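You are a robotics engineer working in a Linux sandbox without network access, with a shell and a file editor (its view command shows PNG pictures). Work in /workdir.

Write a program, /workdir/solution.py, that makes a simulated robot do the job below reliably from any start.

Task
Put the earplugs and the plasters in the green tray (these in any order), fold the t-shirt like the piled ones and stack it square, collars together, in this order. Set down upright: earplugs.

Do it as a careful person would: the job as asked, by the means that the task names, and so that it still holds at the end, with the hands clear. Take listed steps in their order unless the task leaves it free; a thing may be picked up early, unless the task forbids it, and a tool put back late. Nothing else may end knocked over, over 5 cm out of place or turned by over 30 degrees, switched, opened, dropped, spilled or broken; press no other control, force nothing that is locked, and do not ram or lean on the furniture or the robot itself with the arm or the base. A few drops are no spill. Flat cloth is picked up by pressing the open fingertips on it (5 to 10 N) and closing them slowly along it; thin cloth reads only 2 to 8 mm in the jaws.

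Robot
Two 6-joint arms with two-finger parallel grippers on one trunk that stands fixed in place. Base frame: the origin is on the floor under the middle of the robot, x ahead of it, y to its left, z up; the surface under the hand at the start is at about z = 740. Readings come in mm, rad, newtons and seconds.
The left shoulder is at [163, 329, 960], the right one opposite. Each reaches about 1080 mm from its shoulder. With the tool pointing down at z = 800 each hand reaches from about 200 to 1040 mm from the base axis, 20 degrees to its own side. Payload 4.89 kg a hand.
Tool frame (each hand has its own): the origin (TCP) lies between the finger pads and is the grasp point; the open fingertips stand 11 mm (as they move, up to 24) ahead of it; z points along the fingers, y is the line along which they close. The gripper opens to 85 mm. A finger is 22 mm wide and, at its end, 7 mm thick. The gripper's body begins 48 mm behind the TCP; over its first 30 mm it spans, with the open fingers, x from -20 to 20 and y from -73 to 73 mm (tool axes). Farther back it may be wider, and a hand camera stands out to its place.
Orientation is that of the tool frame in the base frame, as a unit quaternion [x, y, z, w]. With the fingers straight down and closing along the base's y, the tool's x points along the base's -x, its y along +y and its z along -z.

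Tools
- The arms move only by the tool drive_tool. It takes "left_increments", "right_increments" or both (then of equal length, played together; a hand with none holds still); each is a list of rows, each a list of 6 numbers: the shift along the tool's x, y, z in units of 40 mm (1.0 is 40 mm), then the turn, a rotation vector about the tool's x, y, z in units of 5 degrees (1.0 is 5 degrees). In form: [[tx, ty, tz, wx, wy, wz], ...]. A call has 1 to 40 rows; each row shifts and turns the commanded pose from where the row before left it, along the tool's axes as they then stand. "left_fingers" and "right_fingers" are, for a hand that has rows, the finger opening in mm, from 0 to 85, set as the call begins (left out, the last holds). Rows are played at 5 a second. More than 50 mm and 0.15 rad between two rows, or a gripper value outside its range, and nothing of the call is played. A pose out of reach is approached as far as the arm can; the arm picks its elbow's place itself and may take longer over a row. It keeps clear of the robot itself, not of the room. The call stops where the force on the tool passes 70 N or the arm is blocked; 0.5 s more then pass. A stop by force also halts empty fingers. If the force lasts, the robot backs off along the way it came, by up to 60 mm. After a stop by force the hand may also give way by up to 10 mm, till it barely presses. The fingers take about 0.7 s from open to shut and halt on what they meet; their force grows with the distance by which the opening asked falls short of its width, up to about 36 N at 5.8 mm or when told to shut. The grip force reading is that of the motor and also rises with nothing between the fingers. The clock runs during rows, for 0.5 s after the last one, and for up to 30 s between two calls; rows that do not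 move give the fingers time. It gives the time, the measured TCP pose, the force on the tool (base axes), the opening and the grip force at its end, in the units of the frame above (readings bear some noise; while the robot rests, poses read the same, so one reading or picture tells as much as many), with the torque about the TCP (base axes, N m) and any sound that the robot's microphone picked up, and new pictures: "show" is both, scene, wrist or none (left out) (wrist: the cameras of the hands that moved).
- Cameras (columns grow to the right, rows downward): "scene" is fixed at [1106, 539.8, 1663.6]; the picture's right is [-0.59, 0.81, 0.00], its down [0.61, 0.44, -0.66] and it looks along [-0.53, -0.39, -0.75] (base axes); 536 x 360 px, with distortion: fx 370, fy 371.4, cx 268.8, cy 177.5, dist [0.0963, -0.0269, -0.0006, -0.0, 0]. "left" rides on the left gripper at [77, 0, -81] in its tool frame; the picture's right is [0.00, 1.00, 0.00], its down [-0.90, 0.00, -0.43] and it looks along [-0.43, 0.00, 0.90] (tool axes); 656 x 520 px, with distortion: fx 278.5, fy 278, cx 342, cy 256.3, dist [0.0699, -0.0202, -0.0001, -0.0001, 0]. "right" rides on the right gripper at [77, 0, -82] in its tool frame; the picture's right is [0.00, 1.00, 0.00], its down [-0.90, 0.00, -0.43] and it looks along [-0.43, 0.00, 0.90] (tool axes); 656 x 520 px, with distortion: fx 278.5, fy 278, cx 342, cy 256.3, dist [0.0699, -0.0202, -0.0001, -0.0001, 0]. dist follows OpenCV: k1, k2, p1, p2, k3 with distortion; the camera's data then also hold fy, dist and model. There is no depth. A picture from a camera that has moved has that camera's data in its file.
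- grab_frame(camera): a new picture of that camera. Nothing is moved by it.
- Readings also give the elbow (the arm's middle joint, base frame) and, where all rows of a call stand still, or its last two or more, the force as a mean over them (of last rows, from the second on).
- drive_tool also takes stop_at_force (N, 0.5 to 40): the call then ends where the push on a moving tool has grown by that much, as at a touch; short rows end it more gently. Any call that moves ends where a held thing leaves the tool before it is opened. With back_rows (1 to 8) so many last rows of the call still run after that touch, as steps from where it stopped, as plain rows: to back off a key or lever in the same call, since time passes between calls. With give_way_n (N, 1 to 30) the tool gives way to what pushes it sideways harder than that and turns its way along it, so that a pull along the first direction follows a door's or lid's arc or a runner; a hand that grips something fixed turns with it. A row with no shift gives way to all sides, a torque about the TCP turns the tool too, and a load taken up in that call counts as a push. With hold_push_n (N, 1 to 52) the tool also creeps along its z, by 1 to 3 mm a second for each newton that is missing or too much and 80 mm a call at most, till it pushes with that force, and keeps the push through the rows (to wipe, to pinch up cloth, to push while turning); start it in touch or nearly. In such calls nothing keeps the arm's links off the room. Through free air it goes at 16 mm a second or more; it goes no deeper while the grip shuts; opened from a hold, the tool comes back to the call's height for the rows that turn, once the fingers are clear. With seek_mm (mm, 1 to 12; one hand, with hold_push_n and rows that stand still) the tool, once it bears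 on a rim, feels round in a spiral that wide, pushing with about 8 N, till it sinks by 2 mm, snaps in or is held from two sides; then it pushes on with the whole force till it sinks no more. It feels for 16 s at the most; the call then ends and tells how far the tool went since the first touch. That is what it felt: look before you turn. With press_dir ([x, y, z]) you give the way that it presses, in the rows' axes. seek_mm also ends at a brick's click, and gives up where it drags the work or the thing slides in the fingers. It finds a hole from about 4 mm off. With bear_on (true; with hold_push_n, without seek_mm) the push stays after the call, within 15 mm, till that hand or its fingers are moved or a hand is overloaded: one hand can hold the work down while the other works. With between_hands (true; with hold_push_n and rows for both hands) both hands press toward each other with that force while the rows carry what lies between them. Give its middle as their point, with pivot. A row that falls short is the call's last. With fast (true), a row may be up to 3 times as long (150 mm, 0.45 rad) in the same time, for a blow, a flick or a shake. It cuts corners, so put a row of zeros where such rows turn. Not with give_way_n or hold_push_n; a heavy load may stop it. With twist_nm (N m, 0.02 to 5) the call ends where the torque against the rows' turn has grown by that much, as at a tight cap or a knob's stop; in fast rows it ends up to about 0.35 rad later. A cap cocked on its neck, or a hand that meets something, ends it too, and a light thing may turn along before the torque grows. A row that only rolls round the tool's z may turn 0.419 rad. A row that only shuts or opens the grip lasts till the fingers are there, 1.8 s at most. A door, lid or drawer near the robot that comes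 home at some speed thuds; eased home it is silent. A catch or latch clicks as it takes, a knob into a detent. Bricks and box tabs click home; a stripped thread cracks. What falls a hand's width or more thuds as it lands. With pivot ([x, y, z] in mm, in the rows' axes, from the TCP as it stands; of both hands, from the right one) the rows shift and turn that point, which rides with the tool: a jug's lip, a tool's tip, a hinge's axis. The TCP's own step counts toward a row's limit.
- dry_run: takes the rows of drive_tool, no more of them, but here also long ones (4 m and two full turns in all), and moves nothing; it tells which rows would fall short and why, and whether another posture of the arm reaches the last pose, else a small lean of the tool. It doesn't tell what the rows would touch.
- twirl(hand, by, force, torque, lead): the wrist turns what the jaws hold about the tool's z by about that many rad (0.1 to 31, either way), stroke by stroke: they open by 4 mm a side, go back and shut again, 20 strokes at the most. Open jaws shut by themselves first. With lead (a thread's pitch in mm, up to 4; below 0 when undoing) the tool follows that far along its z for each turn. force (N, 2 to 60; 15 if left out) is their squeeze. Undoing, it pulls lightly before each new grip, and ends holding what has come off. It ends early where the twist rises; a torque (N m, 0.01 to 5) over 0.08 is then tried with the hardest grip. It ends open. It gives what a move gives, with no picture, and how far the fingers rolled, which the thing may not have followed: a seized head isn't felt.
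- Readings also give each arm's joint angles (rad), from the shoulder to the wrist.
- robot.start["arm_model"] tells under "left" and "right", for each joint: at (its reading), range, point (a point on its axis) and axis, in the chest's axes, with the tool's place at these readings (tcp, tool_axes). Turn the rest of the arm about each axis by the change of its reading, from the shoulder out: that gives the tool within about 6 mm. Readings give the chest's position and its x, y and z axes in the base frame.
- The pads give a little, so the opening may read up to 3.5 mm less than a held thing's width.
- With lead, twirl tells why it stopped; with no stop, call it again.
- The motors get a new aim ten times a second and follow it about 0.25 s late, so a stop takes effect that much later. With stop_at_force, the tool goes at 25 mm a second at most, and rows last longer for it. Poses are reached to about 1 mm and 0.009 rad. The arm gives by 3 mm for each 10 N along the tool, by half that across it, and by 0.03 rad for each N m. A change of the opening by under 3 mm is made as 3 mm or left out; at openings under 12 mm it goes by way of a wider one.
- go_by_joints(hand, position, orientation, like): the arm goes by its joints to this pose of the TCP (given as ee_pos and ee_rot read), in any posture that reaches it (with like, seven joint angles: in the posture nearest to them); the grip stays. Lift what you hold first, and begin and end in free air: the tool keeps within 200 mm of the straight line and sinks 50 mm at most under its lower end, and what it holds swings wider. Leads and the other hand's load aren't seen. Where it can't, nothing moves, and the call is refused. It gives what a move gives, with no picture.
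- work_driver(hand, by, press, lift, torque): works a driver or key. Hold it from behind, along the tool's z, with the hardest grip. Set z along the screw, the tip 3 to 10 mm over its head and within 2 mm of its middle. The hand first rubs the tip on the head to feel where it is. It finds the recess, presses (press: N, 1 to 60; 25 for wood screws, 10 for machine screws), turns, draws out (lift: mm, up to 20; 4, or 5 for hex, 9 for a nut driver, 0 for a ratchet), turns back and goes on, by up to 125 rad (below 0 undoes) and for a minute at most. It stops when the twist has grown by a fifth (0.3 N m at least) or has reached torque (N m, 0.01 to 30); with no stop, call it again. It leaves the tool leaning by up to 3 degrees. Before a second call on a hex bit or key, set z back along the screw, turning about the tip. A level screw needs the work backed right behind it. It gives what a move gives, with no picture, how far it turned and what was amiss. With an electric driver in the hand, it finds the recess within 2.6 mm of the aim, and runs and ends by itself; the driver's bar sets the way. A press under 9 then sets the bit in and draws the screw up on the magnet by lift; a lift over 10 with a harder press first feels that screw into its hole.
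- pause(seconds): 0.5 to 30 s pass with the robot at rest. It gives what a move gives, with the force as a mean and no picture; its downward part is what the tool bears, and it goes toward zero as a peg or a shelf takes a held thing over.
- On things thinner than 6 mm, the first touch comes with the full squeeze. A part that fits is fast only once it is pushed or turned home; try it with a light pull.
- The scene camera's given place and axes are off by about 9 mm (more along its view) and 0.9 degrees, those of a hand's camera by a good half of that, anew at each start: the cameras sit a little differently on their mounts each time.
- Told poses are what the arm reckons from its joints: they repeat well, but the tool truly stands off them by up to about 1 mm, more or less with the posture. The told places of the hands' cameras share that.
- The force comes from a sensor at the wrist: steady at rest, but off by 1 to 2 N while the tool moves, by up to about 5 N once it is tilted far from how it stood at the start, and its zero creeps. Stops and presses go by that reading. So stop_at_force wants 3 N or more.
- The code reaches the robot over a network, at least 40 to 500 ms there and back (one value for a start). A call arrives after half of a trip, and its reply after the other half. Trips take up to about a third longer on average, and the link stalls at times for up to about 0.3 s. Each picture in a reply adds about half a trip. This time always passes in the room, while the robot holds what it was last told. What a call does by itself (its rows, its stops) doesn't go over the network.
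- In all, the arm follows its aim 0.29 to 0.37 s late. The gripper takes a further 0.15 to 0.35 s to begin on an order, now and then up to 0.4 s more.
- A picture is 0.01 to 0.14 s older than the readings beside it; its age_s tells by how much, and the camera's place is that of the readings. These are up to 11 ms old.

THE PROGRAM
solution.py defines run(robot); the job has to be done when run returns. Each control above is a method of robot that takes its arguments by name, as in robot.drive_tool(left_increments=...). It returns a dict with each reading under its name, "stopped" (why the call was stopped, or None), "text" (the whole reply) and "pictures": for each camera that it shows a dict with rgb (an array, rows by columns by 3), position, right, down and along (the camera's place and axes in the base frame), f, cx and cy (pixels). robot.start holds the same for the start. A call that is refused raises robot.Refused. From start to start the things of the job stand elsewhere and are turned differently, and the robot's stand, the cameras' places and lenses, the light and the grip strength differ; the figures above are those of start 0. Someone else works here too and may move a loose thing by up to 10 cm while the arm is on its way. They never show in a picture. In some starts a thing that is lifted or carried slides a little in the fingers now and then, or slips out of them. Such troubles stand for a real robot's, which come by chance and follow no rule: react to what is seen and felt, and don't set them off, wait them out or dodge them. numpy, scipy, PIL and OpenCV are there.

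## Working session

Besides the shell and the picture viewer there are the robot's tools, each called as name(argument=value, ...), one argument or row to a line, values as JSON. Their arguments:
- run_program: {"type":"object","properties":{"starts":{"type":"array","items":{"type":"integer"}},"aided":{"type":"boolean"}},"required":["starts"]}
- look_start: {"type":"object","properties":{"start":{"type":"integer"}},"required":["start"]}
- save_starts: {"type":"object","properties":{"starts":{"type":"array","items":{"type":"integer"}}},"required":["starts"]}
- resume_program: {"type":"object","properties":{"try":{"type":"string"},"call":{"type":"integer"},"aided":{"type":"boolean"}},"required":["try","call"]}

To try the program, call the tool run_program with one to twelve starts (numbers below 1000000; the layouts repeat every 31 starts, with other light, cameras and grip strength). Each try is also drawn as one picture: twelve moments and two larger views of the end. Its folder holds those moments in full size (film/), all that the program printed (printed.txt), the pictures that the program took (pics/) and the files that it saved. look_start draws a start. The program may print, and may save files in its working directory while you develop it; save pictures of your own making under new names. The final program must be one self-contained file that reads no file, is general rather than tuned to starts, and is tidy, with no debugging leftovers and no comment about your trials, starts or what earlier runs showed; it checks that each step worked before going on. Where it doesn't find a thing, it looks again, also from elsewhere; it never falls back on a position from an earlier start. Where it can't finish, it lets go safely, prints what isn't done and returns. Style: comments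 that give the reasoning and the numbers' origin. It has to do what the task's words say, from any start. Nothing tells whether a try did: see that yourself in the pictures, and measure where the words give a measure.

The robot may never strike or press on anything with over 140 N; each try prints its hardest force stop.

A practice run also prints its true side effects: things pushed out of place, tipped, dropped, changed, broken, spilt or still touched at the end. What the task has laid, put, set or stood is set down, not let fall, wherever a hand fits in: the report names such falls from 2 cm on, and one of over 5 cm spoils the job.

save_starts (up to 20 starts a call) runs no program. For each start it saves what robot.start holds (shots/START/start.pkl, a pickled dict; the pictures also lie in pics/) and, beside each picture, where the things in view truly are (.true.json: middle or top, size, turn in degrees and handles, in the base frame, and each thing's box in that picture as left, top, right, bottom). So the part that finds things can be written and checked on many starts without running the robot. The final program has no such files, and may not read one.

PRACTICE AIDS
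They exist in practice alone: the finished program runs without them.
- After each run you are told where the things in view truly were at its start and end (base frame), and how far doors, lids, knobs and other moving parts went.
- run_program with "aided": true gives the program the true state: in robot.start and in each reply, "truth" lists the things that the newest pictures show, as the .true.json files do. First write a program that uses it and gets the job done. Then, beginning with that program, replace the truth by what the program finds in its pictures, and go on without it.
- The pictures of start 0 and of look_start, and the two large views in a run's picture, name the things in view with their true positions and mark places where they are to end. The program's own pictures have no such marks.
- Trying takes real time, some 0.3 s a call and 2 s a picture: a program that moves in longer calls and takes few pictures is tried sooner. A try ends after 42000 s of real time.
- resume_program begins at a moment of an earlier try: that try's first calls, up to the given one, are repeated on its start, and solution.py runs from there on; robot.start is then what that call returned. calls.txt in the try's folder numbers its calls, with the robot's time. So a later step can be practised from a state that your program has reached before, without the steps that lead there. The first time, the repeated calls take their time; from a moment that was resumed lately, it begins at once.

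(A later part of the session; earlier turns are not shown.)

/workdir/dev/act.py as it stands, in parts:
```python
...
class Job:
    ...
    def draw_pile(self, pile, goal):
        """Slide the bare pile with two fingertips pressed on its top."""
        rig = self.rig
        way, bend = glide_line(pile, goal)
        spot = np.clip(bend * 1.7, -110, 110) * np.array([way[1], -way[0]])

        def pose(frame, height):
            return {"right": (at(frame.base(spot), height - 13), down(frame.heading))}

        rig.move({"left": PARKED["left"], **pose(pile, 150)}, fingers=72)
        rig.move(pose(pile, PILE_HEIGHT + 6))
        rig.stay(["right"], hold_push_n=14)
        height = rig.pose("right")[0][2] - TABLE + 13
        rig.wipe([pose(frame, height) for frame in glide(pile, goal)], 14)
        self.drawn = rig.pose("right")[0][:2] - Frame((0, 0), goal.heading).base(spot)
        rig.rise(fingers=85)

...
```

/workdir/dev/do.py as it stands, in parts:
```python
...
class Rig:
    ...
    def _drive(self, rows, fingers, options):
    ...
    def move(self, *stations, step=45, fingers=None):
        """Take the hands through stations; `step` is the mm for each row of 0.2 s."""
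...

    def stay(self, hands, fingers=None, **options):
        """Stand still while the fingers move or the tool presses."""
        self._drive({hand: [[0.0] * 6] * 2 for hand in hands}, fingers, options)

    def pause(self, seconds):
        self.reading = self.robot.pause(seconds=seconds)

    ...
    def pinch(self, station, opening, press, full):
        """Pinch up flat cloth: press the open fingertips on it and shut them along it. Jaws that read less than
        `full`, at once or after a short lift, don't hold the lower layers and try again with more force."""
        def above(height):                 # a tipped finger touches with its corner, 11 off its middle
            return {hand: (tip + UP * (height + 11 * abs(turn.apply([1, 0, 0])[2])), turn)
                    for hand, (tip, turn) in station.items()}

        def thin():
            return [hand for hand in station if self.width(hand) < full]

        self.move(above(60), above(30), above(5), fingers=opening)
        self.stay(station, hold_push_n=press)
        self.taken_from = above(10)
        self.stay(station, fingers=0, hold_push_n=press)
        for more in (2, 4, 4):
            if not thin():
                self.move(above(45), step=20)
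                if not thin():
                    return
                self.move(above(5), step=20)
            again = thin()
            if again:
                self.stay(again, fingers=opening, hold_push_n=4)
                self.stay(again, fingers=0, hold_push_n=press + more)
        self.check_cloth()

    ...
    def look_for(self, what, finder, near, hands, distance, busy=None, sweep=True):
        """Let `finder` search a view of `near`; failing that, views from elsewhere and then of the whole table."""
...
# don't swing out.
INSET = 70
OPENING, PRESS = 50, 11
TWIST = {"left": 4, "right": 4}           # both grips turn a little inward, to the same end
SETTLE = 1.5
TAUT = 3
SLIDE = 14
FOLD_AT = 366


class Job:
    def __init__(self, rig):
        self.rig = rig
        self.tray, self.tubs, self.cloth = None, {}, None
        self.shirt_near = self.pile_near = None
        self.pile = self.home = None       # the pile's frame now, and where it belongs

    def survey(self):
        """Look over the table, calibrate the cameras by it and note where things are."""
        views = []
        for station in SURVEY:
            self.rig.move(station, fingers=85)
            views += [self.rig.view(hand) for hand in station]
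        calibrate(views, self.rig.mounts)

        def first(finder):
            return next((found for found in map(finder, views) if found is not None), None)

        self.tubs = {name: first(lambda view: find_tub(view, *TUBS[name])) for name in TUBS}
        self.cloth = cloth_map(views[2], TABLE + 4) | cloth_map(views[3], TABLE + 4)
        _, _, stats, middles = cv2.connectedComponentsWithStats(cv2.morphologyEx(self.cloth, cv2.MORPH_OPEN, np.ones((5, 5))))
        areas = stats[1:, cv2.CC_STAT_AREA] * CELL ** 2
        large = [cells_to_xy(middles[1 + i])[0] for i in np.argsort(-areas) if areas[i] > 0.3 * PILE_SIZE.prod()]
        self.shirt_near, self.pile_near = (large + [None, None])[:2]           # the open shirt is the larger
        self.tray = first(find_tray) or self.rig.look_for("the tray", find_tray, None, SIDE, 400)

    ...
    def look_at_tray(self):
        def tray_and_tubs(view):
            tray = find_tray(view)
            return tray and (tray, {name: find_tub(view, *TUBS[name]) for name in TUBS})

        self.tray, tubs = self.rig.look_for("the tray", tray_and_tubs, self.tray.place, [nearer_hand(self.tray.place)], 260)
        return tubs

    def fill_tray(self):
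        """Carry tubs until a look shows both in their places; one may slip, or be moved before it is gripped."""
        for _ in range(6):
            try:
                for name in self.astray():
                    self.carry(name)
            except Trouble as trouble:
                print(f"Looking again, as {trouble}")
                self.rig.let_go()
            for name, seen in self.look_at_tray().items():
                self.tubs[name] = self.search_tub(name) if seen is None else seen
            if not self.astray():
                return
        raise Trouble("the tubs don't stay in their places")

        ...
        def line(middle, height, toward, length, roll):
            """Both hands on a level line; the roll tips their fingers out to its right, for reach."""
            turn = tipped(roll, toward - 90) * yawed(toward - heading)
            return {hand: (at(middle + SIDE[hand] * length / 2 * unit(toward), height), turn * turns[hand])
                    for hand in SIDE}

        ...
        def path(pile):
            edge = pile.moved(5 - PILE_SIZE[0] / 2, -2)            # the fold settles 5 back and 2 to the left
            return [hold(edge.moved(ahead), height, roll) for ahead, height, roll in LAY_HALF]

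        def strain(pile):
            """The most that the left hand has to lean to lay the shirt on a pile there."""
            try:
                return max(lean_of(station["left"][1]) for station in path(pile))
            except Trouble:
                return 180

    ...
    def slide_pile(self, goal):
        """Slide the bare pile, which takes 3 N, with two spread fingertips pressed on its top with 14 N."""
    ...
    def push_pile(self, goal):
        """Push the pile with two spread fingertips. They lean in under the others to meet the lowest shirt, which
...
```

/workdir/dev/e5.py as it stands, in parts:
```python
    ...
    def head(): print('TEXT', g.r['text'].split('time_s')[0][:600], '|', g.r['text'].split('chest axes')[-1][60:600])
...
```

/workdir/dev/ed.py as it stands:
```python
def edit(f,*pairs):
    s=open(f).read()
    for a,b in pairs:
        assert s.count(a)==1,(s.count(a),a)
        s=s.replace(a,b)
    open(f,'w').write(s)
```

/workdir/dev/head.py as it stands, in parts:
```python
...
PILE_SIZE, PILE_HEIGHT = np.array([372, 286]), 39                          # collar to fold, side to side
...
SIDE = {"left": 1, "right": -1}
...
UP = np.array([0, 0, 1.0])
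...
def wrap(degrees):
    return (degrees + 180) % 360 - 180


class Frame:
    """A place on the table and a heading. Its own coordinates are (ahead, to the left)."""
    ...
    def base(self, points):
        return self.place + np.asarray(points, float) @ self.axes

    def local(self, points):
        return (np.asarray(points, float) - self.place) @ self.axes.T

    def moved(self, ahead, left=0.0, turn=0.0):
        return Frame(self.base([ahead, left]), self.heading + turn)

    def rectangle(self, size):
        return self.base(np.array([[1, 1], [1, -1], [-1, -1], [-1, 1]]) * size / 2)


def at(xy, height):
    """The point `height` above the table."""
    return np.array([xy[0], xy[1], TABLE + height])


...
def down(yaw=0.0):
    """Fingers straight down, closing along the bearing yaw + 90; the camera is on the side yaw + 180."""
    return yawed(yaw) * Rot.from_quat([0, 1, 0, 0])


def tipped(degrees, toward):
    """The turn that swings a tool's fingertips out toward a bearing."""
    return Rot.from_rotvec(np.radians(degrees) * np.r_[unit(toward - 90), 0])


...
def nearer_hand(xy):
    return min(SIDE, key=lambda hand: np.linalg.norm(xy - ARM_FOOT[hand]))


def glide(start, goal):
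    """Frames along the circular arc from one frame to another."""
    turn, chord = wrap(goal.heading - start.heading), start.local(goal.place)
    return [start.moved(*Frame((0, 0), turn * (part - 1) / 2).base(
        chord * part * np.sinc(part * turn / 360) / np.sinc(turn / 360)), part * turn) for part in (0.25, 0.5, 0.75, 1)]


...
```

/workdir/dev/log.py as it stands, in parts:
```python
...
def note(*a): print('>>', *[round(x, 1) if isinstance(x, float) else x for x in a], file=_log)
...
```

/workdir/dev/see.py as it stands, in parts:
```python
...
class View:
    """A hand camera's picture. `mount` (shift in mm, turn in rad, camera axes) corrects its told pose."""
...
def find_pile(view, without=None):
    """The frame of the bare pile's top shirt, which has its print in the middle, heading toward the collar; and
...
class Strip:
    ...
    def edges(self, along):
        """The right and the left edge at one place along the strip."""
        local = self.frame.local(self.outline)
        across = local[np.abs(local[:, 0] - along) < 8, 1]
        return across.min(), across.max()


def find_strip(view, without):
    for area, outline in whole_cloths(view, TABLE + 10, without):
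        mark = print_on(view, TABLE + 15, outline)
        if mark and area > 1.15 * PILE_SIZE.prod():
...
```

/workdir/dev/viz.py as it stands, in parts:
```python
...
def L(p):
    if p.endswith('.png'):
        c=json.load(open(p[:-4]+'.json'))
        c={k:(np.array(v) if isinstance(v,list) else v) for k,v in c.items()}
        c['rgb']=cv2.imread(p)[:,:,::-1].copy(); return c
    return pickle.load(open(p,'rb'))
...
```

```bash
cd /workdir; sed -n 330,620p dev/do.py; cat dev/log.py dev/var.py dev/mk.sh
```

```text
            if seen is not None and np.linalg.norm(middle - aim) < 12:
                break
        else:
            raise Trouble(f"the tub of {name} is not where it was seen")
        rig.move({hand: (at(middle, grip) - turn.apply(50 * UP), turn)}, fingers=diameter + 22)
        if rig.feel({hand: (at(middle, grip), turn)}, 6):
            raise Trouble(f"the fingers met something on their way round the {name}")
        rig.taken_from = {hand: rig.pose(hand)}
        rig.stay([hand], fingers=0)
        if abs(rig.width(hand) - diameter) > 6:
            raise Trouble(f"the jaws read {rig.width(hand)} mm where the {name} should be")

        # The tray is loose too, so the free hand sees it anew, from beside the hand that holds the tub.
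        beside = self.tray.place + [30, 130 if other == "left" else -290]
        self.tray = rig.look_for("the tray", find_tray, beside, [other], 480, busy=hand)
        slot, placing = self.slot(name), hold(self.tray.heading - 180)
        # Low, so that a slip would be a short fall: over the rim, and for the long way over the shirt's pleats.
        clear = grip + TRAY_RIM + (15 if hand == "left" else 28)
        try:
            rig.move({hand: (at(middle, clear), turn)}, {hand: (at(slot, clear), placing)},
                     {hand: (at(slot, grip + 20), placing)}, step=35)
        finally:
            self.tubs[name] = rig.pose(hand)[0][:2]
        if not rig.feel({hand: (at(slot, grip - 6), placing)}, 4):
            rig.feel({hand: (at(slot, grip - 16), placing)}, 4)                # it sits higher in the fingers
        rig.release(diameter + 16)
        rig.rise()

    # The shirt

    def pile_area(self):
        """What to leave out of a view so that the pile is not taken for a part of the shirt."""
        return self.pile and self.pile.rectangle(PILE_SIZE + 30)

    def fold_shirt(self):
        """Fold the sides, and halve the strip onto the pile. A strip that is too uneven to make a neat shirt is
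        hung up by its left fold once more, which smooths it."""
        strip = None
        for attempts_left in (3, 2, 1, 0):
            try:
                if strip is None or strip.fault > 28:
                    self.fold_sides()
                self.pile = self.rig.look_for("the pile", find_pile, self.pile.place if self.pile else self.pile_near,
                                              ["right"], 460)
                self.home = self.home or self.pile
                strip = self.rig.look_for("the shirt", lambda view: find_strip(view, self.pile_area()),
                                          self.shirt_near, ["left", "right"], 560)
                if strip.fault > 28 and attempts_left > 1:
                    raise Trouble(f"the side folds are {strip.fault:.0f} mm off")
                way_down = self.hang_over_pile(strip)
                break
            except Trouble as trouble:
                if not attempts_left:
                    raise
                print(f"Looking again, as {trouble}")
                self.rig.let_go()
        self.rig.lay(way_down)

    def find_left_fold(self, view):
        """The left fold line's ends at shoulder and hem, just inside the cloth, and the way to the collar."""
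        shirt = find_shirt(view, self.pile_area())
        if shirt:
            outline, hem, neck = shirt
            return (inside_edge(outline, neck, STRIP_WIDTH / 2, 11), inside_edge(outline, hem, -STRIP_WIDTH / 2, 11),
                    neck.heading)
        strip = find_strip(view, self.pile_area())
        if strip and strip.widths.max() < STRIP_WIDTH + 90:    # folded before; the shoulder is 45 behind the peaks
            ends = [strip.frame.base([along, min(strip.edges(along)[1] - 8, strip.mark[1] + STRIP_WIDTH / 2)])
                    for along in (-58, 22 - strip.length)]
            return *ends, strip.frame.heading
        return None

    def choose_lane(self):
        """The line for the left fold. It passes the tray with a hand's room, and lies as far to the left as the
        right hand can follow at the half fold, to leave the pile room within the left arm's reach."""
        past_tray = Frame(self.tray.place + [TRAY_SIZE[1] / 2 + 35, 0], LANE)
        for y in range(170, 70, -10):
            lane = past_tray.moved((y - past_tray.place[1]) / unit(LANE)[1])
            if in_reach("right", at(lane.base([-14, 6 - STRIP_WIDTH]), 60), tipped(32, LANE - 90) * down(LANE + 90)):
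                break
        return lane

    def fold_sides(self):
        rig = self.rig
        shoulder, seam, heading = rig.look_for("the shirt", self.find_left_fold, self.shirt_near, ["right", "left"], 590)
        # The left hand leans to reach the far shoulder.
        turns = {"left": tipped(28, heading) * down(heading), "right": down(heading)}
        station = {"left": (at(shoulder, 0), turns["left"]), "right": (at(seam, 0), turns["right"])}
        rig.move({hand: (tip + [-40, 0, 150], turn) for hand, (tip, turn) in station.items()})
        rig.pinch(station, opening=45, press=7, full=2.6)      # front and back read 3 to 5

        def line(middle, height, toward, length, roll):
            """Both hands on a level line; the roll tips their fingers out to its right, for reach."""
            turn = tipped(roll, toward - 90) * yawed(toward - heading)
            return {hand: (at(middle + SIDE[hand] * length / 2 * unit(toward), height), turn * turns[hand])
                    for hand in SIDE}

        # Up and round into the lane, drawing the pleats out as the shirt rises. Early on it keeps to the robot's
        # side of its place, for reach, and to the right, so that the left sleeve clears the tubs.
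        lane, start = self.choose_lane(), (shoulder + seam) / 2
        span, toward = np.linalg.norm(shoulder - seam), bearing(shoulder - seam)
        way_up = [(start + [-45, -10], 130, 0.02, 0.2, 0), (start + [-90, -60], 330, 0.3, 0.57, 10),
                  (lane.place + [30, -40], 480, 0.67, 0.8, 25), (lane.place, 567, 1, 1, 35)]
        rig.move(*[line(middle, height, toward + turned * wrap(LANE - toward), span + drawn * (615 - span), roll)
                   for middle, height, turned, drawn, roll in way_up], step=42)
        rig.check_cloth()
        rig.feel(line(lane.place, 567, LANE, 660, 35), 3.5)    # taut, at about 640, the fold line is straight
        rig.check_cloth()
        taut = np.linalg.norm(rig.pose("left")[0] - rig.pose("right")[0])
        self.shirt_near = lane.base([0, -STRIP_WIDTH / 2])
        rig.lay([line(lane.base([0, -out]), height, LANE + slant, taut - slack, roll)
                 for out, height, roll, slant, slack in LAY_SIDES])

    def hang_over_pile(self, strip):
        """Lift the strip by its middle and hang it over the pile. Gives the stations that lay it down."""
        rig = self.rig
        right, left = strip.edges(-FOLD_AT)
        fold = strip.frame.moved(-FOLD_AT, (left + right) / 2)
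        # A leaning finger slides 2 to the right as it is pressed.
        across = {hand: SIDE[hand] * ((left - right) / 2 - INSET) - 2 for hand in SIDE}
        tips = {hand: at(fold.base([0, across[hand]]), 4) for hand in SIDE}
        # Both hands lean along the fold line, with their cameras on the outer sides. Leaning on later would twist
        # the cloth into a pleat, so the left takes the lean that it needs over the pile now; 38 degrees is what
        # its camera's room over the table allows.
        out = fold.heading - 90
        turns = {"left": tipped(38, out) * down(out),
                 "right": leaning("right", tips["right"] + 60 * UP, tipped(10, out) * down(out + 180), out, 28)}

        def hold(line, height, roll, twist=1):
            """The station for the fold line at a frame, drawn taut by 3 a side; the roll tips toward the collar."""
            station = {}
            for hand, side in SIDE.items():
                tip = at(line.base([0, across[hand] + TAUT * side]), height)
                turn = (tipped(roll, line.heading) * tipped(twist * TWIST[hand], line.heading - 90 * side)
                        * yawed(line.heading - fold.heading) * turns[hand])
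                station[hand] = tip, leaning(hand, tip, turn, line.heading - 90, 30)
            return station

        def path(pile):
            edge = pile.moved(5 - PILE_SIZE[0] / 2, -2)            # the fold settles 5 back and 2 to the left
            return [hold(edge.moved(ahead), height, roll) for ahead, height, roll in LAY_HALF]

        def strain(pile):
            """The most that the left hand has to lean to lay the shirt on a pile there."""
            try:
                return max(lean_of(station["left"][1]) for station in path(pile))
            except Trouble:
                return 180

        self.fetch_pile(strip, strain)
        stations = path(self.pile)
        way_up = [hold(Frame(fold.place + [-15, -15], fold.heading), 200, 10, 0),
                  hold(Frame(fold.place + [-15, -40], fold.heading - 10), 400, 15, 0)]
        # The right wrist takes its half turn in two parts, so as to go the way that its joint allows.
        rig.move({"right": (at([720, -300], 250), down(85))}, {"right": (tips["right"] + [-20, -20, 130], turns["right"])})
        rig.move({"left": (tips["left"] + [-60, 120, 130], turns["left"])})
        rig.pinch({hand: (tips[hand], turns[hand]) for hand in SIDE}, OPENING, PRESS, full=4.8)    # four layers read 5 to 8
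        rig.move(*way_up, *stations[:2], step=35)
        rig.pause(SETTLE)
        rig.check_cloth()
        return stations[2:]

    # The pile

    def fetch_pile(self, strip, strain):
        """Slide the pile up to the strip's hem, turned so that the left arm reaches both of its ends."""
        # Nearer than x = 665 the arms would meet at its fold edge; 140 keeps most of it on the table.
        x = max(665, self.home.place[0] - 140)

        def clear(frame):
            return (np.abs(frame.local(strip.outline)) > PILE_SIZE / 2 + 18).any(1).all()

        choices = [next(filter(clear, (Frame((x, y), heading) for y in range(-400, -1000, -5)))) for heading in (25, 30, 35)]
        goal = min(choices, key=lambda frame: strain(frame) + 0.1 * abs(frame.heading - self.pile.heading))
        without = strip.frame.moved(-strip.length / 2).rectangle(np.array([strip.length, strip.widths.max()]) + 16)
        for _ in range(4):
            if strain(self.pile) < min(strain(goal) + 6, 90):
                return
            self.slide_pile(goal)
            self.pile = self.rig.look_for("the pile", lambda view: find_pile(view, without), self.pile.place, ["right"], 460)

    def slide_pile(self, goal):
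        """Slide the bare pile, which takes 3 N, with two spread fingertips pressed on its top with 14 N."""
        rig, pile = self.rig, self.pile
        way, offset = glide_force(pile, goal)
        # The press adds friction right under the fingers, so turning takes a longer lever than a push does.
        spot = np.clip(1.7 * offset, -110, 110) * np.array([way[1], -way[0]])

        def station(frame, height):        # spread fingertips are 13 shorter than shut ones
            return {"right": (at(frame.base(spot), height - 13), down(frame.heading))}

        rig.move({"left": PARKED["left"], **station(pile, 150)}, fingers=85)
        rig.move(station(pile, PILE_HEIGHT + 6))
        rig.stay(["right"], hold_push_n=SLIDE)
        height = rig.pose("right")[0][2] - TABLE + 13
        rig.wipe([station(frame, height) for frame in glide(pile, goal)], SLIDE)
        self.pile = Frame(rig.pose("right")[0][:2], goal.heading).moved(*-spot)
        rig.rise()

    def push_pile(self, goal):
        """Push the pile with two spread fingertips. They lean in under the others to meet the lowest shirt, which
        is 20 thick, as a push on an upper one would leave it behind."""
        rig, pile = self.rig, self.pile
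        way, offset = glide_force(pile, goal)
        side = min((90, 180, 270), key=lambda side: unit(side) @ way)          # the collar end is out of reach
        normal, edge = unit(side), unit(side + 90)
        depth, room = np.abs(normal) @ PILE_SIZE / 2, np.abs(edge) @ PILE_SIZE / 2 - 70
        # Where the force's line crosses that side.
        along = np.clip((offset - depth * (edge @ way)) / max(-normal @ way, 0.3), -room, room)
        # Leaning, the wrist comes toward the robot; it must stay 290 from the arm's foot to clear the body.
        to_spare = np.linalg.norm(pile.base((depth + 60) * normal + along * edge) - ARM_FOOT["right"]) - 290
        lean = np.clip(np.degrees(to_spare / 266), 0, 24) if side == 180 else 24

        def station(frame, gap):           # a finger's corners: one touches 10 ahead, one clears the table by 4
            inward = frame.heading + side + 180
            turn = tipped(lean, inward) * down(inward)
            return {"right": (at(frame.base((depth + 10 + gap) * normal + along * edge), 8.5) + turn.apply(13 * UP), turn)}

        tip, turn = station(pile, 50)["right"]
        rig.move({"right": (tip + 135 * UP, turn)}, fingers=85)
        rig.move(station(pile, 40))
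        rig.move(station(pile, 0), *[station(frame, 0) for frame in glide(pile, goal)], station(goal, 40), step=14)
        self.pile = goal
        rig.rise()

    def look_at_stack(self):
        return self.rig.look_for("the stack", lambda view: find_stack(view, self.pile), self.pile.place, ["right"], 440)

    def check_stack(self):
        """Measure the stack against the task's 25 mm for size and edges; the print has to be in the middle."""
        _, outline, mark = self.look_at_stack()
        if mark is None:
            raise Trouble("its print doesn't show smooth on top")
        local = self.pile.local(outline)
        faults = np.abs([np.ptp(local, axis=0) - PILE_SIZE, np.abs(local).max(0) - PILE_SIZE / 2, self.pile.local(mark[0])])
        if faults.max() > 25:
            raise Trouble(f"the folded shirt is {faults.max():.0f} mm off the pile's size or place")

    def return_pile(self):
        """Push the pile back to where it stood, following it by the outline of the shirt on top."""
        top = self.look_at_stack()[0]
        offset = (*top.local(self.pile.place), self.pile.heading - top.heading)
        for pushes_left in (4, 3, 2, 1, 0):
            chord, turn = self.pile.local(self.home.place), wrap(self.home.heading - self.pile.heading)
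            gap = np.linalg.norm(chord)
            if gap < 25 and abs(turn) < 14 or not pushes_left:
                break
            # A push turns the pile by a radian in 220 at the most. Where the way is too short for the turn, or
            # leads toward the fold edge, a push to the left comes first.
            lacking = 220 * np.radians(abs(turn) - 8) - gap
            if lacking > 0 or abs(wrap(bearing(chord) - turn / 2)) > 135:
                chord = np.array([min(chord[0], 0) / 2, max(lacking / 2, 40)])
            most = np.degrees(np.linalg.norm(chord) / 220)
            self.push_pile(self.pile.moved(*chord, np.clip(turn, -most, most)))
            self.pile = self.look_at_stack()[0].moved(*offset)
        if gap > 45 or abs(turn) > 27:     # the task allows 50 mm and 30 degrees
            raise Trouble(f"the pile stands {gap:.0f} mm and {abs(turn):.0f} degrees off its place")


def attempt(rig, failure, *steps):
    """Take steps in turn. After a trouble, say what isn't done and let go."""
    try:
        for step in steps:
            step()
        return True
    except Trouble as trouble:
        print(f"Not done: {failure}, as {trouble}.")
    try:
        rig.let_go()
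    except Trouble as trouble:
        print(f"The hands could not draw back, as {trouble}.")
    return False


def run(robot):
    rig = Rig(robot)
    job = Job(rig)
    if attempt(rig, "the tray is not filled and the t-shirt is not folded", job.survey, job.fill_tray):
        stacked = attempt(rig, "the t-shirt is not folded and stacked", job.fold_shirt)
        if job.home:
            attempt(rig, "the pile is not back in its place", job.return_pile)
        if stacked:
            attempt(rig, "the stack is not neat", job.check_stack)
        attempt(rig, "the tray is not filled", job.check_tray)
    attempt(rig, "the hands are not parked", rig.park)


# ---- development logging
import os, sys, time, pickle, traceback, re
np.set_printoptions(precision=1, suppress=True, linewidth=220)
START = int(re.findall(r'start(\d+)', os.getcwd())[-1]) if 'start' in os.getcwd() else -1
_log = open('log.txt', 'w', buffering=1); _t0 = time.time(); _n = [0]; _seen = []
def note(*a): print('>>', *[round(x, 1) if isinstance(x, float) else x for x in a], file=_log)
_drive0, _view0, _run0, _look0, _cal0 = Rig._drive, Rig.view, run, Rig.look_for, calibrate
def _drive1(self, rows, fingers, options):
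    _drive0(self, rows, fingers, options); r = self.reading; _n[0] += 1
    f = sys._getframe(2)
    while f.f_code.co_name in ('pinch', 'rise', 'lay', 'release'): f = f.f_back
    print(f"#{_n[0]} t{r['time_s']:.0f} r{time.time()-_t0:.0f} {f.f_code.co_name}:{sys._getframe(1).f_code.co_name}", *[f"|{h[0]} {np.round(self.pose(h)[0]).astype(int).tolist()} F{np.round(r[h+'_wrist_force']).astype(int).tolist()} w{r[h+'_grip_width']}".replace(', ', ',') for h in rows], (r['stopped'] or '')[:90], [(k, r[k]) for k in r if k not in self.robot.start and k != 'truth' and 'mean force' not in k and 'joints allow' not in k] or '', file=_log)
def _view1(self, hand):
    r = self.robot.grab_frame(camera=hand); _n[0] += 1
    pickle.dump(dict(r['pictures'][hand], hand=hand, mount=self.mounts[hand].copy(), truth=r.get('truth')), open(f'v{_n[0]:03d}_{hand}.pkl', 'wb'))
    print(f'#{_n[0]} view {hand}', file=_log)
    return View(r['pictures'][hand], hand, self.mounts[hand])
def _look1(self, what, *a, **k):
    r = _look0(self, what, *a, **k)
    if what == 'the pile': note('pile', r.place, r.heading)
    elif isinstance(r, Strip): note('strip', r.frame.place, r.frame.heading, 'len', r.length, 'w', np.round(r.widths[::-2]).astype(int), 'mark', r.mark)
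    elif 'stack' in what:
        note('stack' if _seen else 'packet', r[0].place, r[0].heading); _seen.append(r)
    elif what == 'the tray': note('tray', *((r[0].place, r[0].heading, r[1]) if isinstance(r, tuple) else (r.place, r.heading)))
    else: note(what, r)
    return r
_pause0, _check0 = Rig.pause, Job.check_stack
def _pause1(self, s): _pause0(self, s); _n[0] += 1
def _check1(self):
    try: _check0(self)
    finally:
        if _seen:
            l = self.pile.local(_seen[-1][1]); note('size', np.ptp(l, axis=0), 'over', l.max(0) - PILE_SIZE / 2, -l.min(0) - PILE_SIZE / 2, 'print', _seen[-1][2] and self.pile.local(_seen[-1][2][0]))
def calibrate(v, m):
    g = _cal0(v, m); note('cal', len(g), float(np.median(g))); return g
Rig._drive, Rig.view, Rig.look_for, Rig.pause, Job.check_stack = _drive1, _view1, _look1, _pause1, _check1
def run(robot):
    globals().update(VARIANTS.get(START, {})); note('variant', VARIANTS.get(START))
    try: _run0(robot)
    except Exception: traceback.print_exc(file=_log); print('FAILED', repr(sys.exc_info()[1]))
VARIANTS = {}
def _run0(robot):
    global SLIDE
    rig = Rig(robot); job = Job(rig)
    job.survey()
    job.pile = home = rig.look_for("the pile", find_pile, job.pile_near, ["right"], 460)
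    def shear():
        rig.park()
        x = sorted([t for t in robot.grab_frame(camera='scene')['truth'] if 'folded' in t['name']], key=lambda t: -t['centre'][2])
        if x: job.pile = Frame(x[0]['centre'][:2], x[0]['yaw'] + 90).moved(3)
        if len(x) == 2: return Frame(x[0]['centre'][:2], x[0]['yaw'] + 90).local(x[1]['centre'][:2]).round().tolist(), x[1]['yaw'] - x[0]['yaw']
    out = [shear()]
    for SLIDE in (24, 14, 8):
        for goal in (Frame((700, home.place[1] - 150), -8), Frame((665, home.place[1] - 10), 33)):
            job.slide_pile(goal); out.append((SLIDE, shear(), goal.local(job.pile.place).round().tolist(), round(job.pile.heading - goal.heading)))
    note(out)
cd /workdir
if [ "$1" = final ]; then cat dev/head.py dev/see.py dev/do.py > solution.py; else cat dev/head.py dev/see.py dev/do.py dev/log.py dev/var.py > solution.py; fi
python3 -m py_compile solution.py
```

```bash
cd /workdir; cat dev/t7.py; cat dev/viz.py; cat dev/grip.sh; cat dev/sum.sh; cat dev/pk2.py dev/pk3.py; ls runs | tail -30; ls runs/026_start171
```

```text
import sys,glob,re,os,time; sys.path.insert(0,'dev')
from viz import L
exec(open('dev/head.py').read()+open('dev/see.py').read())
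np.set_printoptions(precision=1,suppress=True,linewidth=200)
out=[]
for d in sorted(glob.glob('runs/02[2356]_*')):
    t=open(d+'/log.txt').read()
    for m in re.finditer(r'#(\d+) view (\w+)\n>> pile \[\s*(\S+)\s+(\S+)\s*\] (\S+)',t):
        c=L(f'{d}/v{int(m[1]):03d}_{m[2]}.pkl'); p=find_pile(View(c,c['hand'],c['mount']))
        if p is None: print(d,m[1],'NONE',m[3],m[4],m[5]); continue
        x=[q for q in c['truth'] if 'folded' in q['name'] and q['centre'][2]>760]
        if x and abs(float(m[5]))<90: out.append((wrap(p[0].heading-x[0]['yaw']-90),wrap(float(m[5])-x[0]['yaw']-90),p[1],*Frame(x[0]['centre'][:2],x[0]['yaw']+90).local(p[0].place)))
out=np.array(out); print(len(out),out.min(0),out.mean(0),out.std(0),out.max(0),sep='\n')
for n in (56,58,60):
    c=L(f'runs/026_start171/v{n:03d}_right.pkl'); p=find_pile(View(c,c['hand'],c['mount'])); print(p and (p[0].place,p[0].heading,p[1]))
import pickle,numpy as np,cv2,sys,json,glob,os
def project(c,P):
    d=np.asarray(P,float)-c['position']; z=d@c['along']; zz=np.maximum(z,1e-3)
    x=d@c['right']/zz; y=d@c['down']/zz; k1,k2,p1,p2,k3=c['dist']; r2=x*x+y*y
    g=1+k1*r2+k2*r2*r2+k3*r2**3
    u=c['cx']+c['f']*(x*g+2*p1*x*y+p2*(r2+2*x*x)); v=c['cy']+c['fy']*(y*g+p1*(r2+2*y*y)+2*p2*x*y)
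    bad=(z<=0)|(r2>2.8)
    return np.where(bad,-1e4,u),np.where(bad,-1e4,v)
def ortho(c,x0=350,x1=1350,y0=-1000,y1=700,z=742,s=1.,grid=True):
    X,Y=np.meshgrid(np.arange(x1,x0,-s),np.arange(y1,y0,-s),indexing='ij')
    u,v=project(c,np.stack([X,Y,np.full_like(X,z,dtype=float)],-1))
    im=cv2.remap(c['rgb'][:,:,::-1].copy(),u.astype(np.float32),v.astype(np.float32),cv2.INTER_CUBIC)
    if grid:
        o=im.copy()
        for x in range(int(np.ceil(x0/100))*100,int(x1)+1,100):
            r=int((x1-x)/s);cv2.line(o,(0,r),(5000,r),(255,255,0),1);cv2.putText(im,str(x),(0,r-2),0,.45,(0,255,255),1);cv2.putText(o,str(x),(0,r-2),0,.45,(0,255,255),1)
        for y in range(int(np.ceil(y0/100))*100,int(y1)+1,100):
            r=int((y1-y)/s);cv2.line(o,(r,0),(r,5000),(255,255,0),1);cv2.putText(im,str(y),(r+2,12),0,.45,(0,255,255),1);cv2.putText(o,str(y),(r+2,12),0,.45,(0,255,255),1)
        im=cv2.addWeighted(im,.65,o,.35,0)
    return im
def L(p):
    if p.endswith('.png'):
        c=json.load(open(p[:-4]+'.json'))
        c={k:(np.array(v) if isinstance(v,list) else v) for k,v in c.items()}
        c['rgb']=cv2.imread(p)[:,:,::-1].copy(); return c
    return pickle.load(open(p,'rb'))
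def sheet(ims,n):
    h=max(i.shape[0] for i in ims);w=max(i.shape[1] for i in ims)
    ims=[np.pad(i,((0,h-i.shape[0]),(0,w-i.shape[1]),(0,0))) for i in ims]
    while len(ims)%n: ims.append(np.zeros_like(ims[0]))
    return np.vstack([np.hstack(ims[i:i+n]) for i in range(0,len(ims),n)])
for d in runs/$1_*; do echo -n "${d: -3}: "; grep "hang_over_pile:stay\|hang_over_pile:move.*|l.*|r\|fold_shirt:move" $d/log.txt | sed -n '3,$p' | grep -o "|[lr] [^|]* w[0-9.]*" | sed -E 's/\|([lr]) \[.*,(.*)\] F\[.*\] w(.*)/\1\3@\2/; s/@7[45][0-9]//' | tr '\n' ' '; grep ">> size" $d/log.txt | sed -E 's/ +/ /g; s/>> size//'; done
for d in runs/$1_*; do echo "== $d $(head -1 $d/log.txt | cut -c12-150)"; grep ">> strip\|>> pile\|>> size\|>> stack\|hang_over_pile:[ms].*|l.*|r\|Trouble:\|Error" $d/log.txt | sed -E 's/array//g; s/.*hang_over_pile:.*\|l.* (w[0-9.]+) \|r.* (w[0-9.]+).*/\1\2/; s/ +/ /g; s/>> //' | cut -c1-170 | tr '\n' ';'; echo; done
import sys,glob,os,re; sys.path.insert(0,'dev')
from viz import *
# packet view after the lay-down, turned into the pile's frame, with the pile's outline
def pile_ortho(c,place,heading,z=785,s=1.25,w=300,h=290):
    A,B=np.meshgrid(np.arange(h,-h,-s),np.arange(w,-w,-s),indexing='ij'); t=np.radians(heading)
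    P=np.stack([place[0]+A*np.cos(t)-B*np.sin(t),place[1]+A*np.sin(t)+B*np.cos(t),np.full_like(A,z,dtype=float)],-1)
    from scipy.spatial.transform import Rotation as R
    ax=np.array([c['right'],c['down'],c['along']]).T; m=c['mount']; ax2=ax@R.from_rotvec(m[3:]).as_matrix()
    c=dict(c,position=c['position']+ax@m[:3],right=ax2[:,0],down=ax2[:,1],along=ax2[:,2])
    u,v=project(c,P); im=cv2.remap(c['rgb'][:,:,::-1].copy(),u.astype(np.float32),v.astype(np.float32),cv2.INTER_CUBIC)
    for g,col in ((0,(255,255,0)),(25,(0,255,0))):
        cv2.rectangle(im,(int((w-143-g)/s),int((h-186-g)/s)),(int((w+143+g)/s),int((h+186+g)/s)),col,1)
    return im
if __name__=='__main__':
  ims=[]
  for d in sorted(sum((glob.glob('runs/'+a+'*') for a in sys.argv[1:]),[])):
    t=open(d+'/log.txt').read()
    for m in re.finditer(r'#(\d+) view (\w+)\n>> packet',t):
        p=re.findall(r'>> pile \[\s*(\S+)\s+(\S+)\s*\] (\S+)',t[:m.start()])[-1]
        c=L(f'{d}/v{int(m[1]):03d}_{m[2]}.pkl'); im=pile_ortho(c,[float(p[0]),float(p[1])],float(p[2]),w=205,h=235,s=1.25)
        cv2.putText(im,d.split('start')[-1],(5,25),0,.8,(255,255,255),2); ims.append(im)
  cv2.imwrite('v/a.png',sheet(ims,3 if len(ims)<7 else 4))
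import sys,glob,re; sys.path.insert(0,'dev')
from viz import *
from pk2 import pile_ortho
ims=[]
for d in sorted(sum((glob.glob('runs/'+a+'*') for a in sys.argv[1:]),[])):
    t=open(d+'/log.txt').read()
    m=list(re.finditer(r'#(\d+) view (\w+)\n>> (?:stack|packet) \[\s*(\S+)\s+(\S+)\s*\] (\S+)',t))[-1]
    c=L(f'{d}/v{int(m[1]):03d}_{m[2]}.pkl'); h=float(m[5]); p=np.array([float(m[3]),float(m[4])])-(12 if '021' not in d and '024' not in d else -3)*np.array([np.cos(np.radians(h)),np.sin(np.radians(h))])
    im=pile_ortho(c,p,h,w=220,h=240,s=1.4); cv2.putText(im,d.split('start')[-1],(5,25),0,.8,(255,255,255),2); ims.append(im)
cv2.imwrite('v/a.png',sheet(ims,4))
024_start141
024_start144
025_start158
025_start159
025_start160
025_start161
025_start162
025_start163
025_start164
025_start165
025_start166
025_start167
025_start168
025_start169
026_start170
026_start171
026_start172
026_start173
026_start174
026_start175
026_start176
026_start177
026_start178
026_start179
026_start180
026_start181
027_start170
027_start171
027_start172
027_start176
calls.txt
film
film.png
log.txt
pics
printed.txt
solution.py
v002_left.pkl
v003_right.pkl
v005_left.pkl
v006_right.pkl
v008_left.pkl
v009_right.pkl
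v011_left.pkl
v016_right.pkl
v022_right.pkl
v027_left.pkl
v033_left.pkl
v035_right.pkl
v047_right.pkl
v049_left.pkl
v056_right.pkl
v058_right.pkl
v060_right.pkl
v062_right.pkl
v064_left.pkl
v066_left.pkl
v068_left.pkl
v070_right.pkl
v072_right.pkl
v074_left.pkl
v076_left.pkl
v078_left.pkl
v080_right.pkl
v082_right.pkl
v084_right.pkl
v086_right.pkl
v088_right.pkl
v090_right.pkl
v092_left.pkl
v094_left.pkl
v096_left.pkl
v098_right.pkl
v100_right.pkl
v102_left.pkl
v104_left.pkl
v106_left.pkl
v108_right.pkl
v110_right.pkl
v112_right.pkl
v114_right.pkl
v116_right.pkl
v118_right.pkl
v120_left.pkl
v122_left.pkl
v124_left.pkl
v126_right.pkl
v128_right.pkl
v130_left.pkl
v132_left.pkl
v134_left.pkl
v136_right.pkl
v138_right.pkl
v140_right.pkl
v142_right.pkl
v144_right.pkl
v146_right.pkl
v148_left.pkl
v150_left.pkl
v152_left.pkl
v154_right.pkl
v156_right.pkl
v158_left.pkl
v160_left.pkl
v162_left.pkl
v164_right.pkl
v166_right.pkl
v168_right.pkl
v174_right.pkl
v180_right.pkl
v186_right.pkl
v192_right.pkl
v194_left.pkl
```

```bash
cd /workdir; cat > dev/t8.py <<'EOF'
import sys,glob,re,os,time; sys.path.insert(0,'dev')
from viz import L
exec(open('dev/head.py').read()+open('dev/see.py').read())
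np.set_printoptions(precision=1,suppress=True,linewidth=200)
out=[]
for d in sorted(glob.glob('runs/02[2356]_*')):
    t=open(d+'/log.txt').read(); row=[]
    for m in re.finditer(r'#(\d+) view (\w+)\n>> pile \[\s*(\S+)\s+(\S+)\s*\] (\S+)',t):
        c=L(f'{d}/v{int(m[1]):03d}_{m[2]}.pkl'); p=find_pile(View(c,c['hand'],c['mount']))
        if p is None: row.append('NONE'); continue
        row.append((round(p[1]), round(wrap(p[0].heading-float(m[5])),1), round(np.linalg.norm(p[0].place-[float(m[3]),float(m[4])]))))
    print(d,row)
for n in (56,58,60):
    c=L(f'runs/026_start171/v{n:03d}_right.pkl'); p=find_pile(View(c,c['hand'],c['mount'])); print(p and (p[0].place,p[0].heading,p[1]))
EOF
python3 dev/t8.py
```

```text
runs/022_start124 [(4, 0.2, 0), (2, -0.2, 0), (2, -0.7, 0)]
runs/022_start141 [(3, -0.1, 0), (3, -0.3, 0), (4, 0.1, 0)]
runs/022_start142 [(2, 0.1, 0), (2, -0.5, 0)]
runs/022_start144 [(1, 0.2, 0), (0, 178.8, 0), 'NONE']
runs/022_start145 [(2, -0.7, 0), (2, -1.2, 0), (1, -0.6, 0)]
runs/022_start146 [(3, -0.5, 0), (2, -1.0, 0), (3, -0.1, 0)]
runs/023_start147 [(2, 0.3, 0), (1, -0.8, 0)]
runs/023_start148 [(2, 0.0, 0), (2, -1.0, 0)]
runs/023_start149 [(3, 0.6, 0), (3, 0.7, 0), (3, -1.8, 0)]
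runs/023_start150 [(1, 0.6, 0), (2, -0.3, 0)]
runs/023_start152 [(2, -0.0, 0), (2, 0.2, 0)]
runs/023_start157 [(1, -0.9, 0), (2, -0.5, 0)]
runs/025_start158 [(2, 0.1, 0), (1, 0.7, 0)]
runs/025_start159 [(1, 0.9, 0), (2, -0.8, 0)]
runs/025_start160 [(1, 1.1, 0), (3, -0.7, 0)]
runs/025_start161 [(3, 0.0, 0), (2, -0.7, 0)]
runs/025_start162 [(2, -0.9, 0), (1, -0.6, 0)]
runs/025_start163 [(1, -1.3, 0), (1, 0.0, 0)]
runs/025_start164 [(3, 0.9, 0), (2, -0.6, 0)]
runs/025_start165 [(2, -0.8, 0), (2, 0.2, 0)]
runs/025_start166 [(2, 0.2, 0), (2, -0.7, 0)]
runs/025_start167 [(3, 0.1, 0), (10, 1.2, 0)]
runs/025_start168 [(3, 0.1, 0), (1, -1.1, 0)]
runs/025_start169 [(2, -0.8, 0), (5, 1.0, 0)]
runs/026_start170 [(2, -0.1, 0), (1, -0.6, 0)]
runs/026_start171 [(3, -0.1, 0)]
runs/026_start172 [(2, -0.8, 0), (2, -0.2, 0)]
runs/026_start173 [(2, -1.3, 0), (2, 0.4, 0), (2, -0.4, 0)]
runs/026_start174 [(2, 0.4, 0), (2, -0.3, 0)]
runs/026_start175 [(1, 0.1, 0), (2, -1.2, 0)]
runs/026_start176 [(2, -0.2, 0), (1, -0.6, 0)]
runs/026_start177 [(2, 0.1, 0), (2, 0.0, 0)]
runs/026_start178 [(3, -0.7, 0), (3, -0.7, 0)]
runs/026_start179 [(3, -1.0, 0), (5, 0.3, 0)]
runs/026_start180 [(2, -0.4, 0), (2, -0.8, 0)]
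runs/026_start181 [(2, 0.6, 0), (2, -0.6, 0)]
(array([ 676.7, -428.8]), 32.726932807247834, np.float64(58.080215378840165))
(array([ 677.1, -429.6]), 32.55487095499872, np.float64(58.59380015016373))
(array([ 677.8, -430.4]), 32.80064493281094, np.float64(57.41425595529654))
```

```bash
cd /workdir; cp dev/do.py dev/do_027.py; cat > /tmp/e.py <<'EOF'
import sys; sys.path.insert(0,'dev')
from ed import edit
edit('dev/do.py',
('''    def stay(self, hands, fingers=None, **options):
        """Stand still while the fingers move or the tool presses."""
        self._drive({hand: [[0.0] * 6] * 2 for hand in hands}, fingers, options)
''','''    def stay(self, hands, fingers=None, rows=2, **options):
        """Stand still while the fingers move or the tool presses."""
        self._drive({hand: [[0.0] * 6] * rows for hand in hands}, fingers, options)
'''),
('''        self.stay(station, hold_push_n=press)
        self.taken_from''','''        self.stay(station, rows=6, hold_push_n=press)          # time to creep the last 5 and build up the force
        self.taken_from'''),
('''INSET = 70
OPENING, PRESS = 50, 11
TWIST = {"left": 4, "right": 4}           # both grips turn a little inward, to the same end
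SETTLE = 1.5
TAUT = 3
SLIDE = 14
FOLD_AT = 366
''','''INSET = 70
TWIST = 4                                  # both grips also turn this far inward, to the same end
FOLD_AT = PILE_SIZE[0] - 6                 # the half fold, behind the collar's peaks; its bend adds the 6
'''),
('''        self.pile = self.home = None       # the pile's frame now, and where it belongs
''','''        self.pile = self.home = None       # the pile's frame now, and where it belongs
        self.shear = 0                     # how far its lower shirt sticks out from under the upper one
'''),
('''                self.pile = self.rig.look_for("the pile", find_pile, self.pile.place if self.pile else self.pile_near,
                                              ["right"], 460)
                self.home = self.home or self.pile
''','''                self.look_at_pile(strip)
                self.home = self.home or self.pile
'''),
('''                tip = at(line.base([0, across[hand] + TAUT * side]), height)
                turn = (tipped(roll, line.heading) * tipped(twist * TWIST[hand], line.heading - 90 * side)''',
'''                tip = at(line.base([0, across[hand] + 3 * side]), height)
                turn = (tipped(roll, line.heading) * tipped(twist * TWIST, line.heading - 90 * side)'''),
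('''        rig.move({"right": (at([720, -300], 250), down(85))}, {"right": (tips["right"] + [-20, -20, 130], turns["right"])})
''','''        rig.move({"right": (at([720, -300], 250), down(85))},
                 {"right": (tips["right"] + [-20, -20, 130], turns["right"])})
'''),
('''        rig.pinch({hand: (tips[hand], turns[hand]) for hand in SIDE}, OPENING, PRESS, full=4.8)    # four layers read 5 to 8
''','''        # Four layers need a longer sweep and a firmer press than two, and read 5 to 8.
        rig.pinch({hand: (tips[hand], turns[hand]) for hand in SIDE}, opening=60, press=11, full=4.8)
'''),
('''        rig.pause(SETTLE)
''','''        rig.pause(1.5)                     # about one swing of the hanging cloth, which then has died down
'''),
('''    # The pile

''','''    # The pile

    def look_at_pile(self, strip):
        without = strip and strip.area()
        near = self.pile.place if self.pile else self.pile_near
        self.pile, self.shear = self.rig.look_for("the pile", lambda view: find_pile(view, without), near, ["right"], 460)

'''),
('''        without = strip.frame.moved(-strip.length / 2).rectangle(np.array([strip.length, strip.widths.max()]) + 16)
        for _ in range(4):
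            if strain(self.pile) < min(strain(goal) + 6, 90):
                return
            self.slide_pile(goal)
            self.pile = self.rig.look_for("the pile", lambda view: find_pile(view, without), self.pile.place, ["right"], 460)
''','''        for _ in range(6):
            if self.shear > 20:            # the upper shirt went on alone; a push from that side squares the two
                self.push_pile(self.pile.moved(0, -100))
            elif strain(self.pile) > min(strain(goal) + 6, 90):
                self.slide_pile(goal)
            else:
                return
            self.look_at_pile(strip)
'''),
('hold_push_n=SLIDE','hold_push_n=14'),
('for frame in glide(pile, goal)], SLIDE)','for frame in glide(pile, goal)], 14)'),
)
edit('dev/see.py',
('''        return across.min(), across.max()
''','''        return across.min(), across.max()

    def area(self):
        """A polygon round the strip, with 8 to spare."""
        return self.frame.moved(-self.length / 2).rectangle(np.array([self.length, self.widths.max()]) + 16)
'''))
edit('dev/log.py',("note('pile', r.place, r.heading)","note('pile', r[0].place, r[0].heading, 'shear', float(r[1]))"))
EOF
python3 /tmp/e.py; echo 'VARIANTS = {}' > dev/var.py; bash dev/mk.sh; awk 'length>120{print FILENAME": "FNR": "length}' dev/head.py dev/see.py dev/do.py
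```

```text
dev/do.py: 241: 126
dev/do.py: 262: 124
dev/do.py: 410: 121
dev/do.py: 495: 122
dev/do.py: 505: 125
dev/do.py: 551: 123
dev/do.py: 569: 124
```

```bash
cd /workdir; cat > /tmp/e.py <<'EOF'
import sys; sys.path.insert(0,'dev')
from ed import edit
edit('dev/do.py',
('''        for _ in range(6):
            if self.shear > 20:            # the upper shirt went on alone; a push from that side squares the two
                self.push_pile(self.pile.moved(0, -100))
            elif strain(self.pile) > min(strain(goal) + 6, 90):
                self.slide_pile(goal)
            else:
                return
            self.look_at_pile(strip)
''','''        for slides_left in (4, 3, 2, 1, 0):
            if strain(self.pile) < min(strain(goal) + 6, 90):
                return
            self.slide_pile(goal)
            # Should the upper shirt have gone on alone, a push from that side squares the two again.
            if self.look_at_pile(strip) > 20 and slides_left > 2:
                self.push_pile(self.pile.moved(0, -100))
                self.look_at_pile(strip)
'''),
('''        self.shear = 0                     # how far its lower shirt sticks out from under the upper one
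''',''),
('''    def look_at_pile(self, strip):
        without = strip and strip.area()
        near = self.pile.place if self.pile else self.pile_near
        self.pile, self.shear = self.rig.look_for("the pile", lambda view: find_pile(view, without), near, ["right"], 460)
''','''    def look_at_pile(self, strip):
        """Note where the bare pile is. Gives how far its lower shirt sticks out from under the upper one."""
        without = strip and strip.area()
        near = self.pile.place if self.pile else self.pile_near
        self.pile, shear = self.rig.look_for("the pile", lambda view: find_pile(view, without), near, ["right"], 460)
        return shear
'''),
('''        _, _, stats, middles = cv2.connectedComponentsWithStats(cv2.morphologyEx(self.cloth, cv2.MORPH_OPEN, np.ones((5, 5))))
''','''        patches = cv2.morphologyEx(self.cloth, cv2.MORPH_OPEN, np.ones((5, 5)))
        _, _, stats, middles = cv2.connectedComponentsWithStats(patches)
'''),
('''        self.tray, tubs = self.rig.look_for("the tray", tray_and_tubs, self.tray.place, [nearer_hand(self.tray.place)], 260)
''','''        near = self.tray.place
        self.tray, tubs = self.rig.look_for("the tray", tray_and_tubs, near, [nearer_hand(near)], 260)
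'''),
('''        shoulder, seam, heading = rig.look_for("the shirt", self.find_left_fold, self.shirt_near, ["right", "left"], 590)
''','''        shoulder, seam, heading = rig.look_for("the shirt", self.find_left_fold, self.shirt_near,
                                               ["right", "left"], 590)
'''),
('''        choices = [next(filter(clear, (Frame((x, y), heading) for y in range(-400, -1000, -5)))) for heading in (25, 30, 35)]
''','''        choices = [next(filter(clear, (Frame((x, y), heading) for y in range(-400, -1000, -5))))
                   for heading in (25, 30, 35)]
'''),
('''            return {"right": (at(frame.base((depth + 10 + gap) * normal + along * edge), 8.5) + turn.apply(13 * UP), turn)}
''','''            touch = at(frame.base((depth + 10 + gap) * normal + along * edge), 8.5)
            return {"right": (touch + turn.apply(13 * UP), turn)}
'''),
('''        faults = np.abs([np.ptp(local, axis=0) - PILE_SIZE, np.abs(local).max(0) - PILE_SIZE / 2, self.pile.local(mark[0])])
''','''        faults = np.abs([np.ptp(local, axis=0) - PILE_SIZE, np.abs(local).max(0) - PILE_SIZE / 2,
                         self.pile.local(mark[0])])
'''),
)
EOF
python3 /tmp/e.py; bash dev/mk.sh; awk 'length>120{print FILENAME": "FNR": "length}' dev/head.py dev/see.py dev/do.py
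```

```text
(no output)
```

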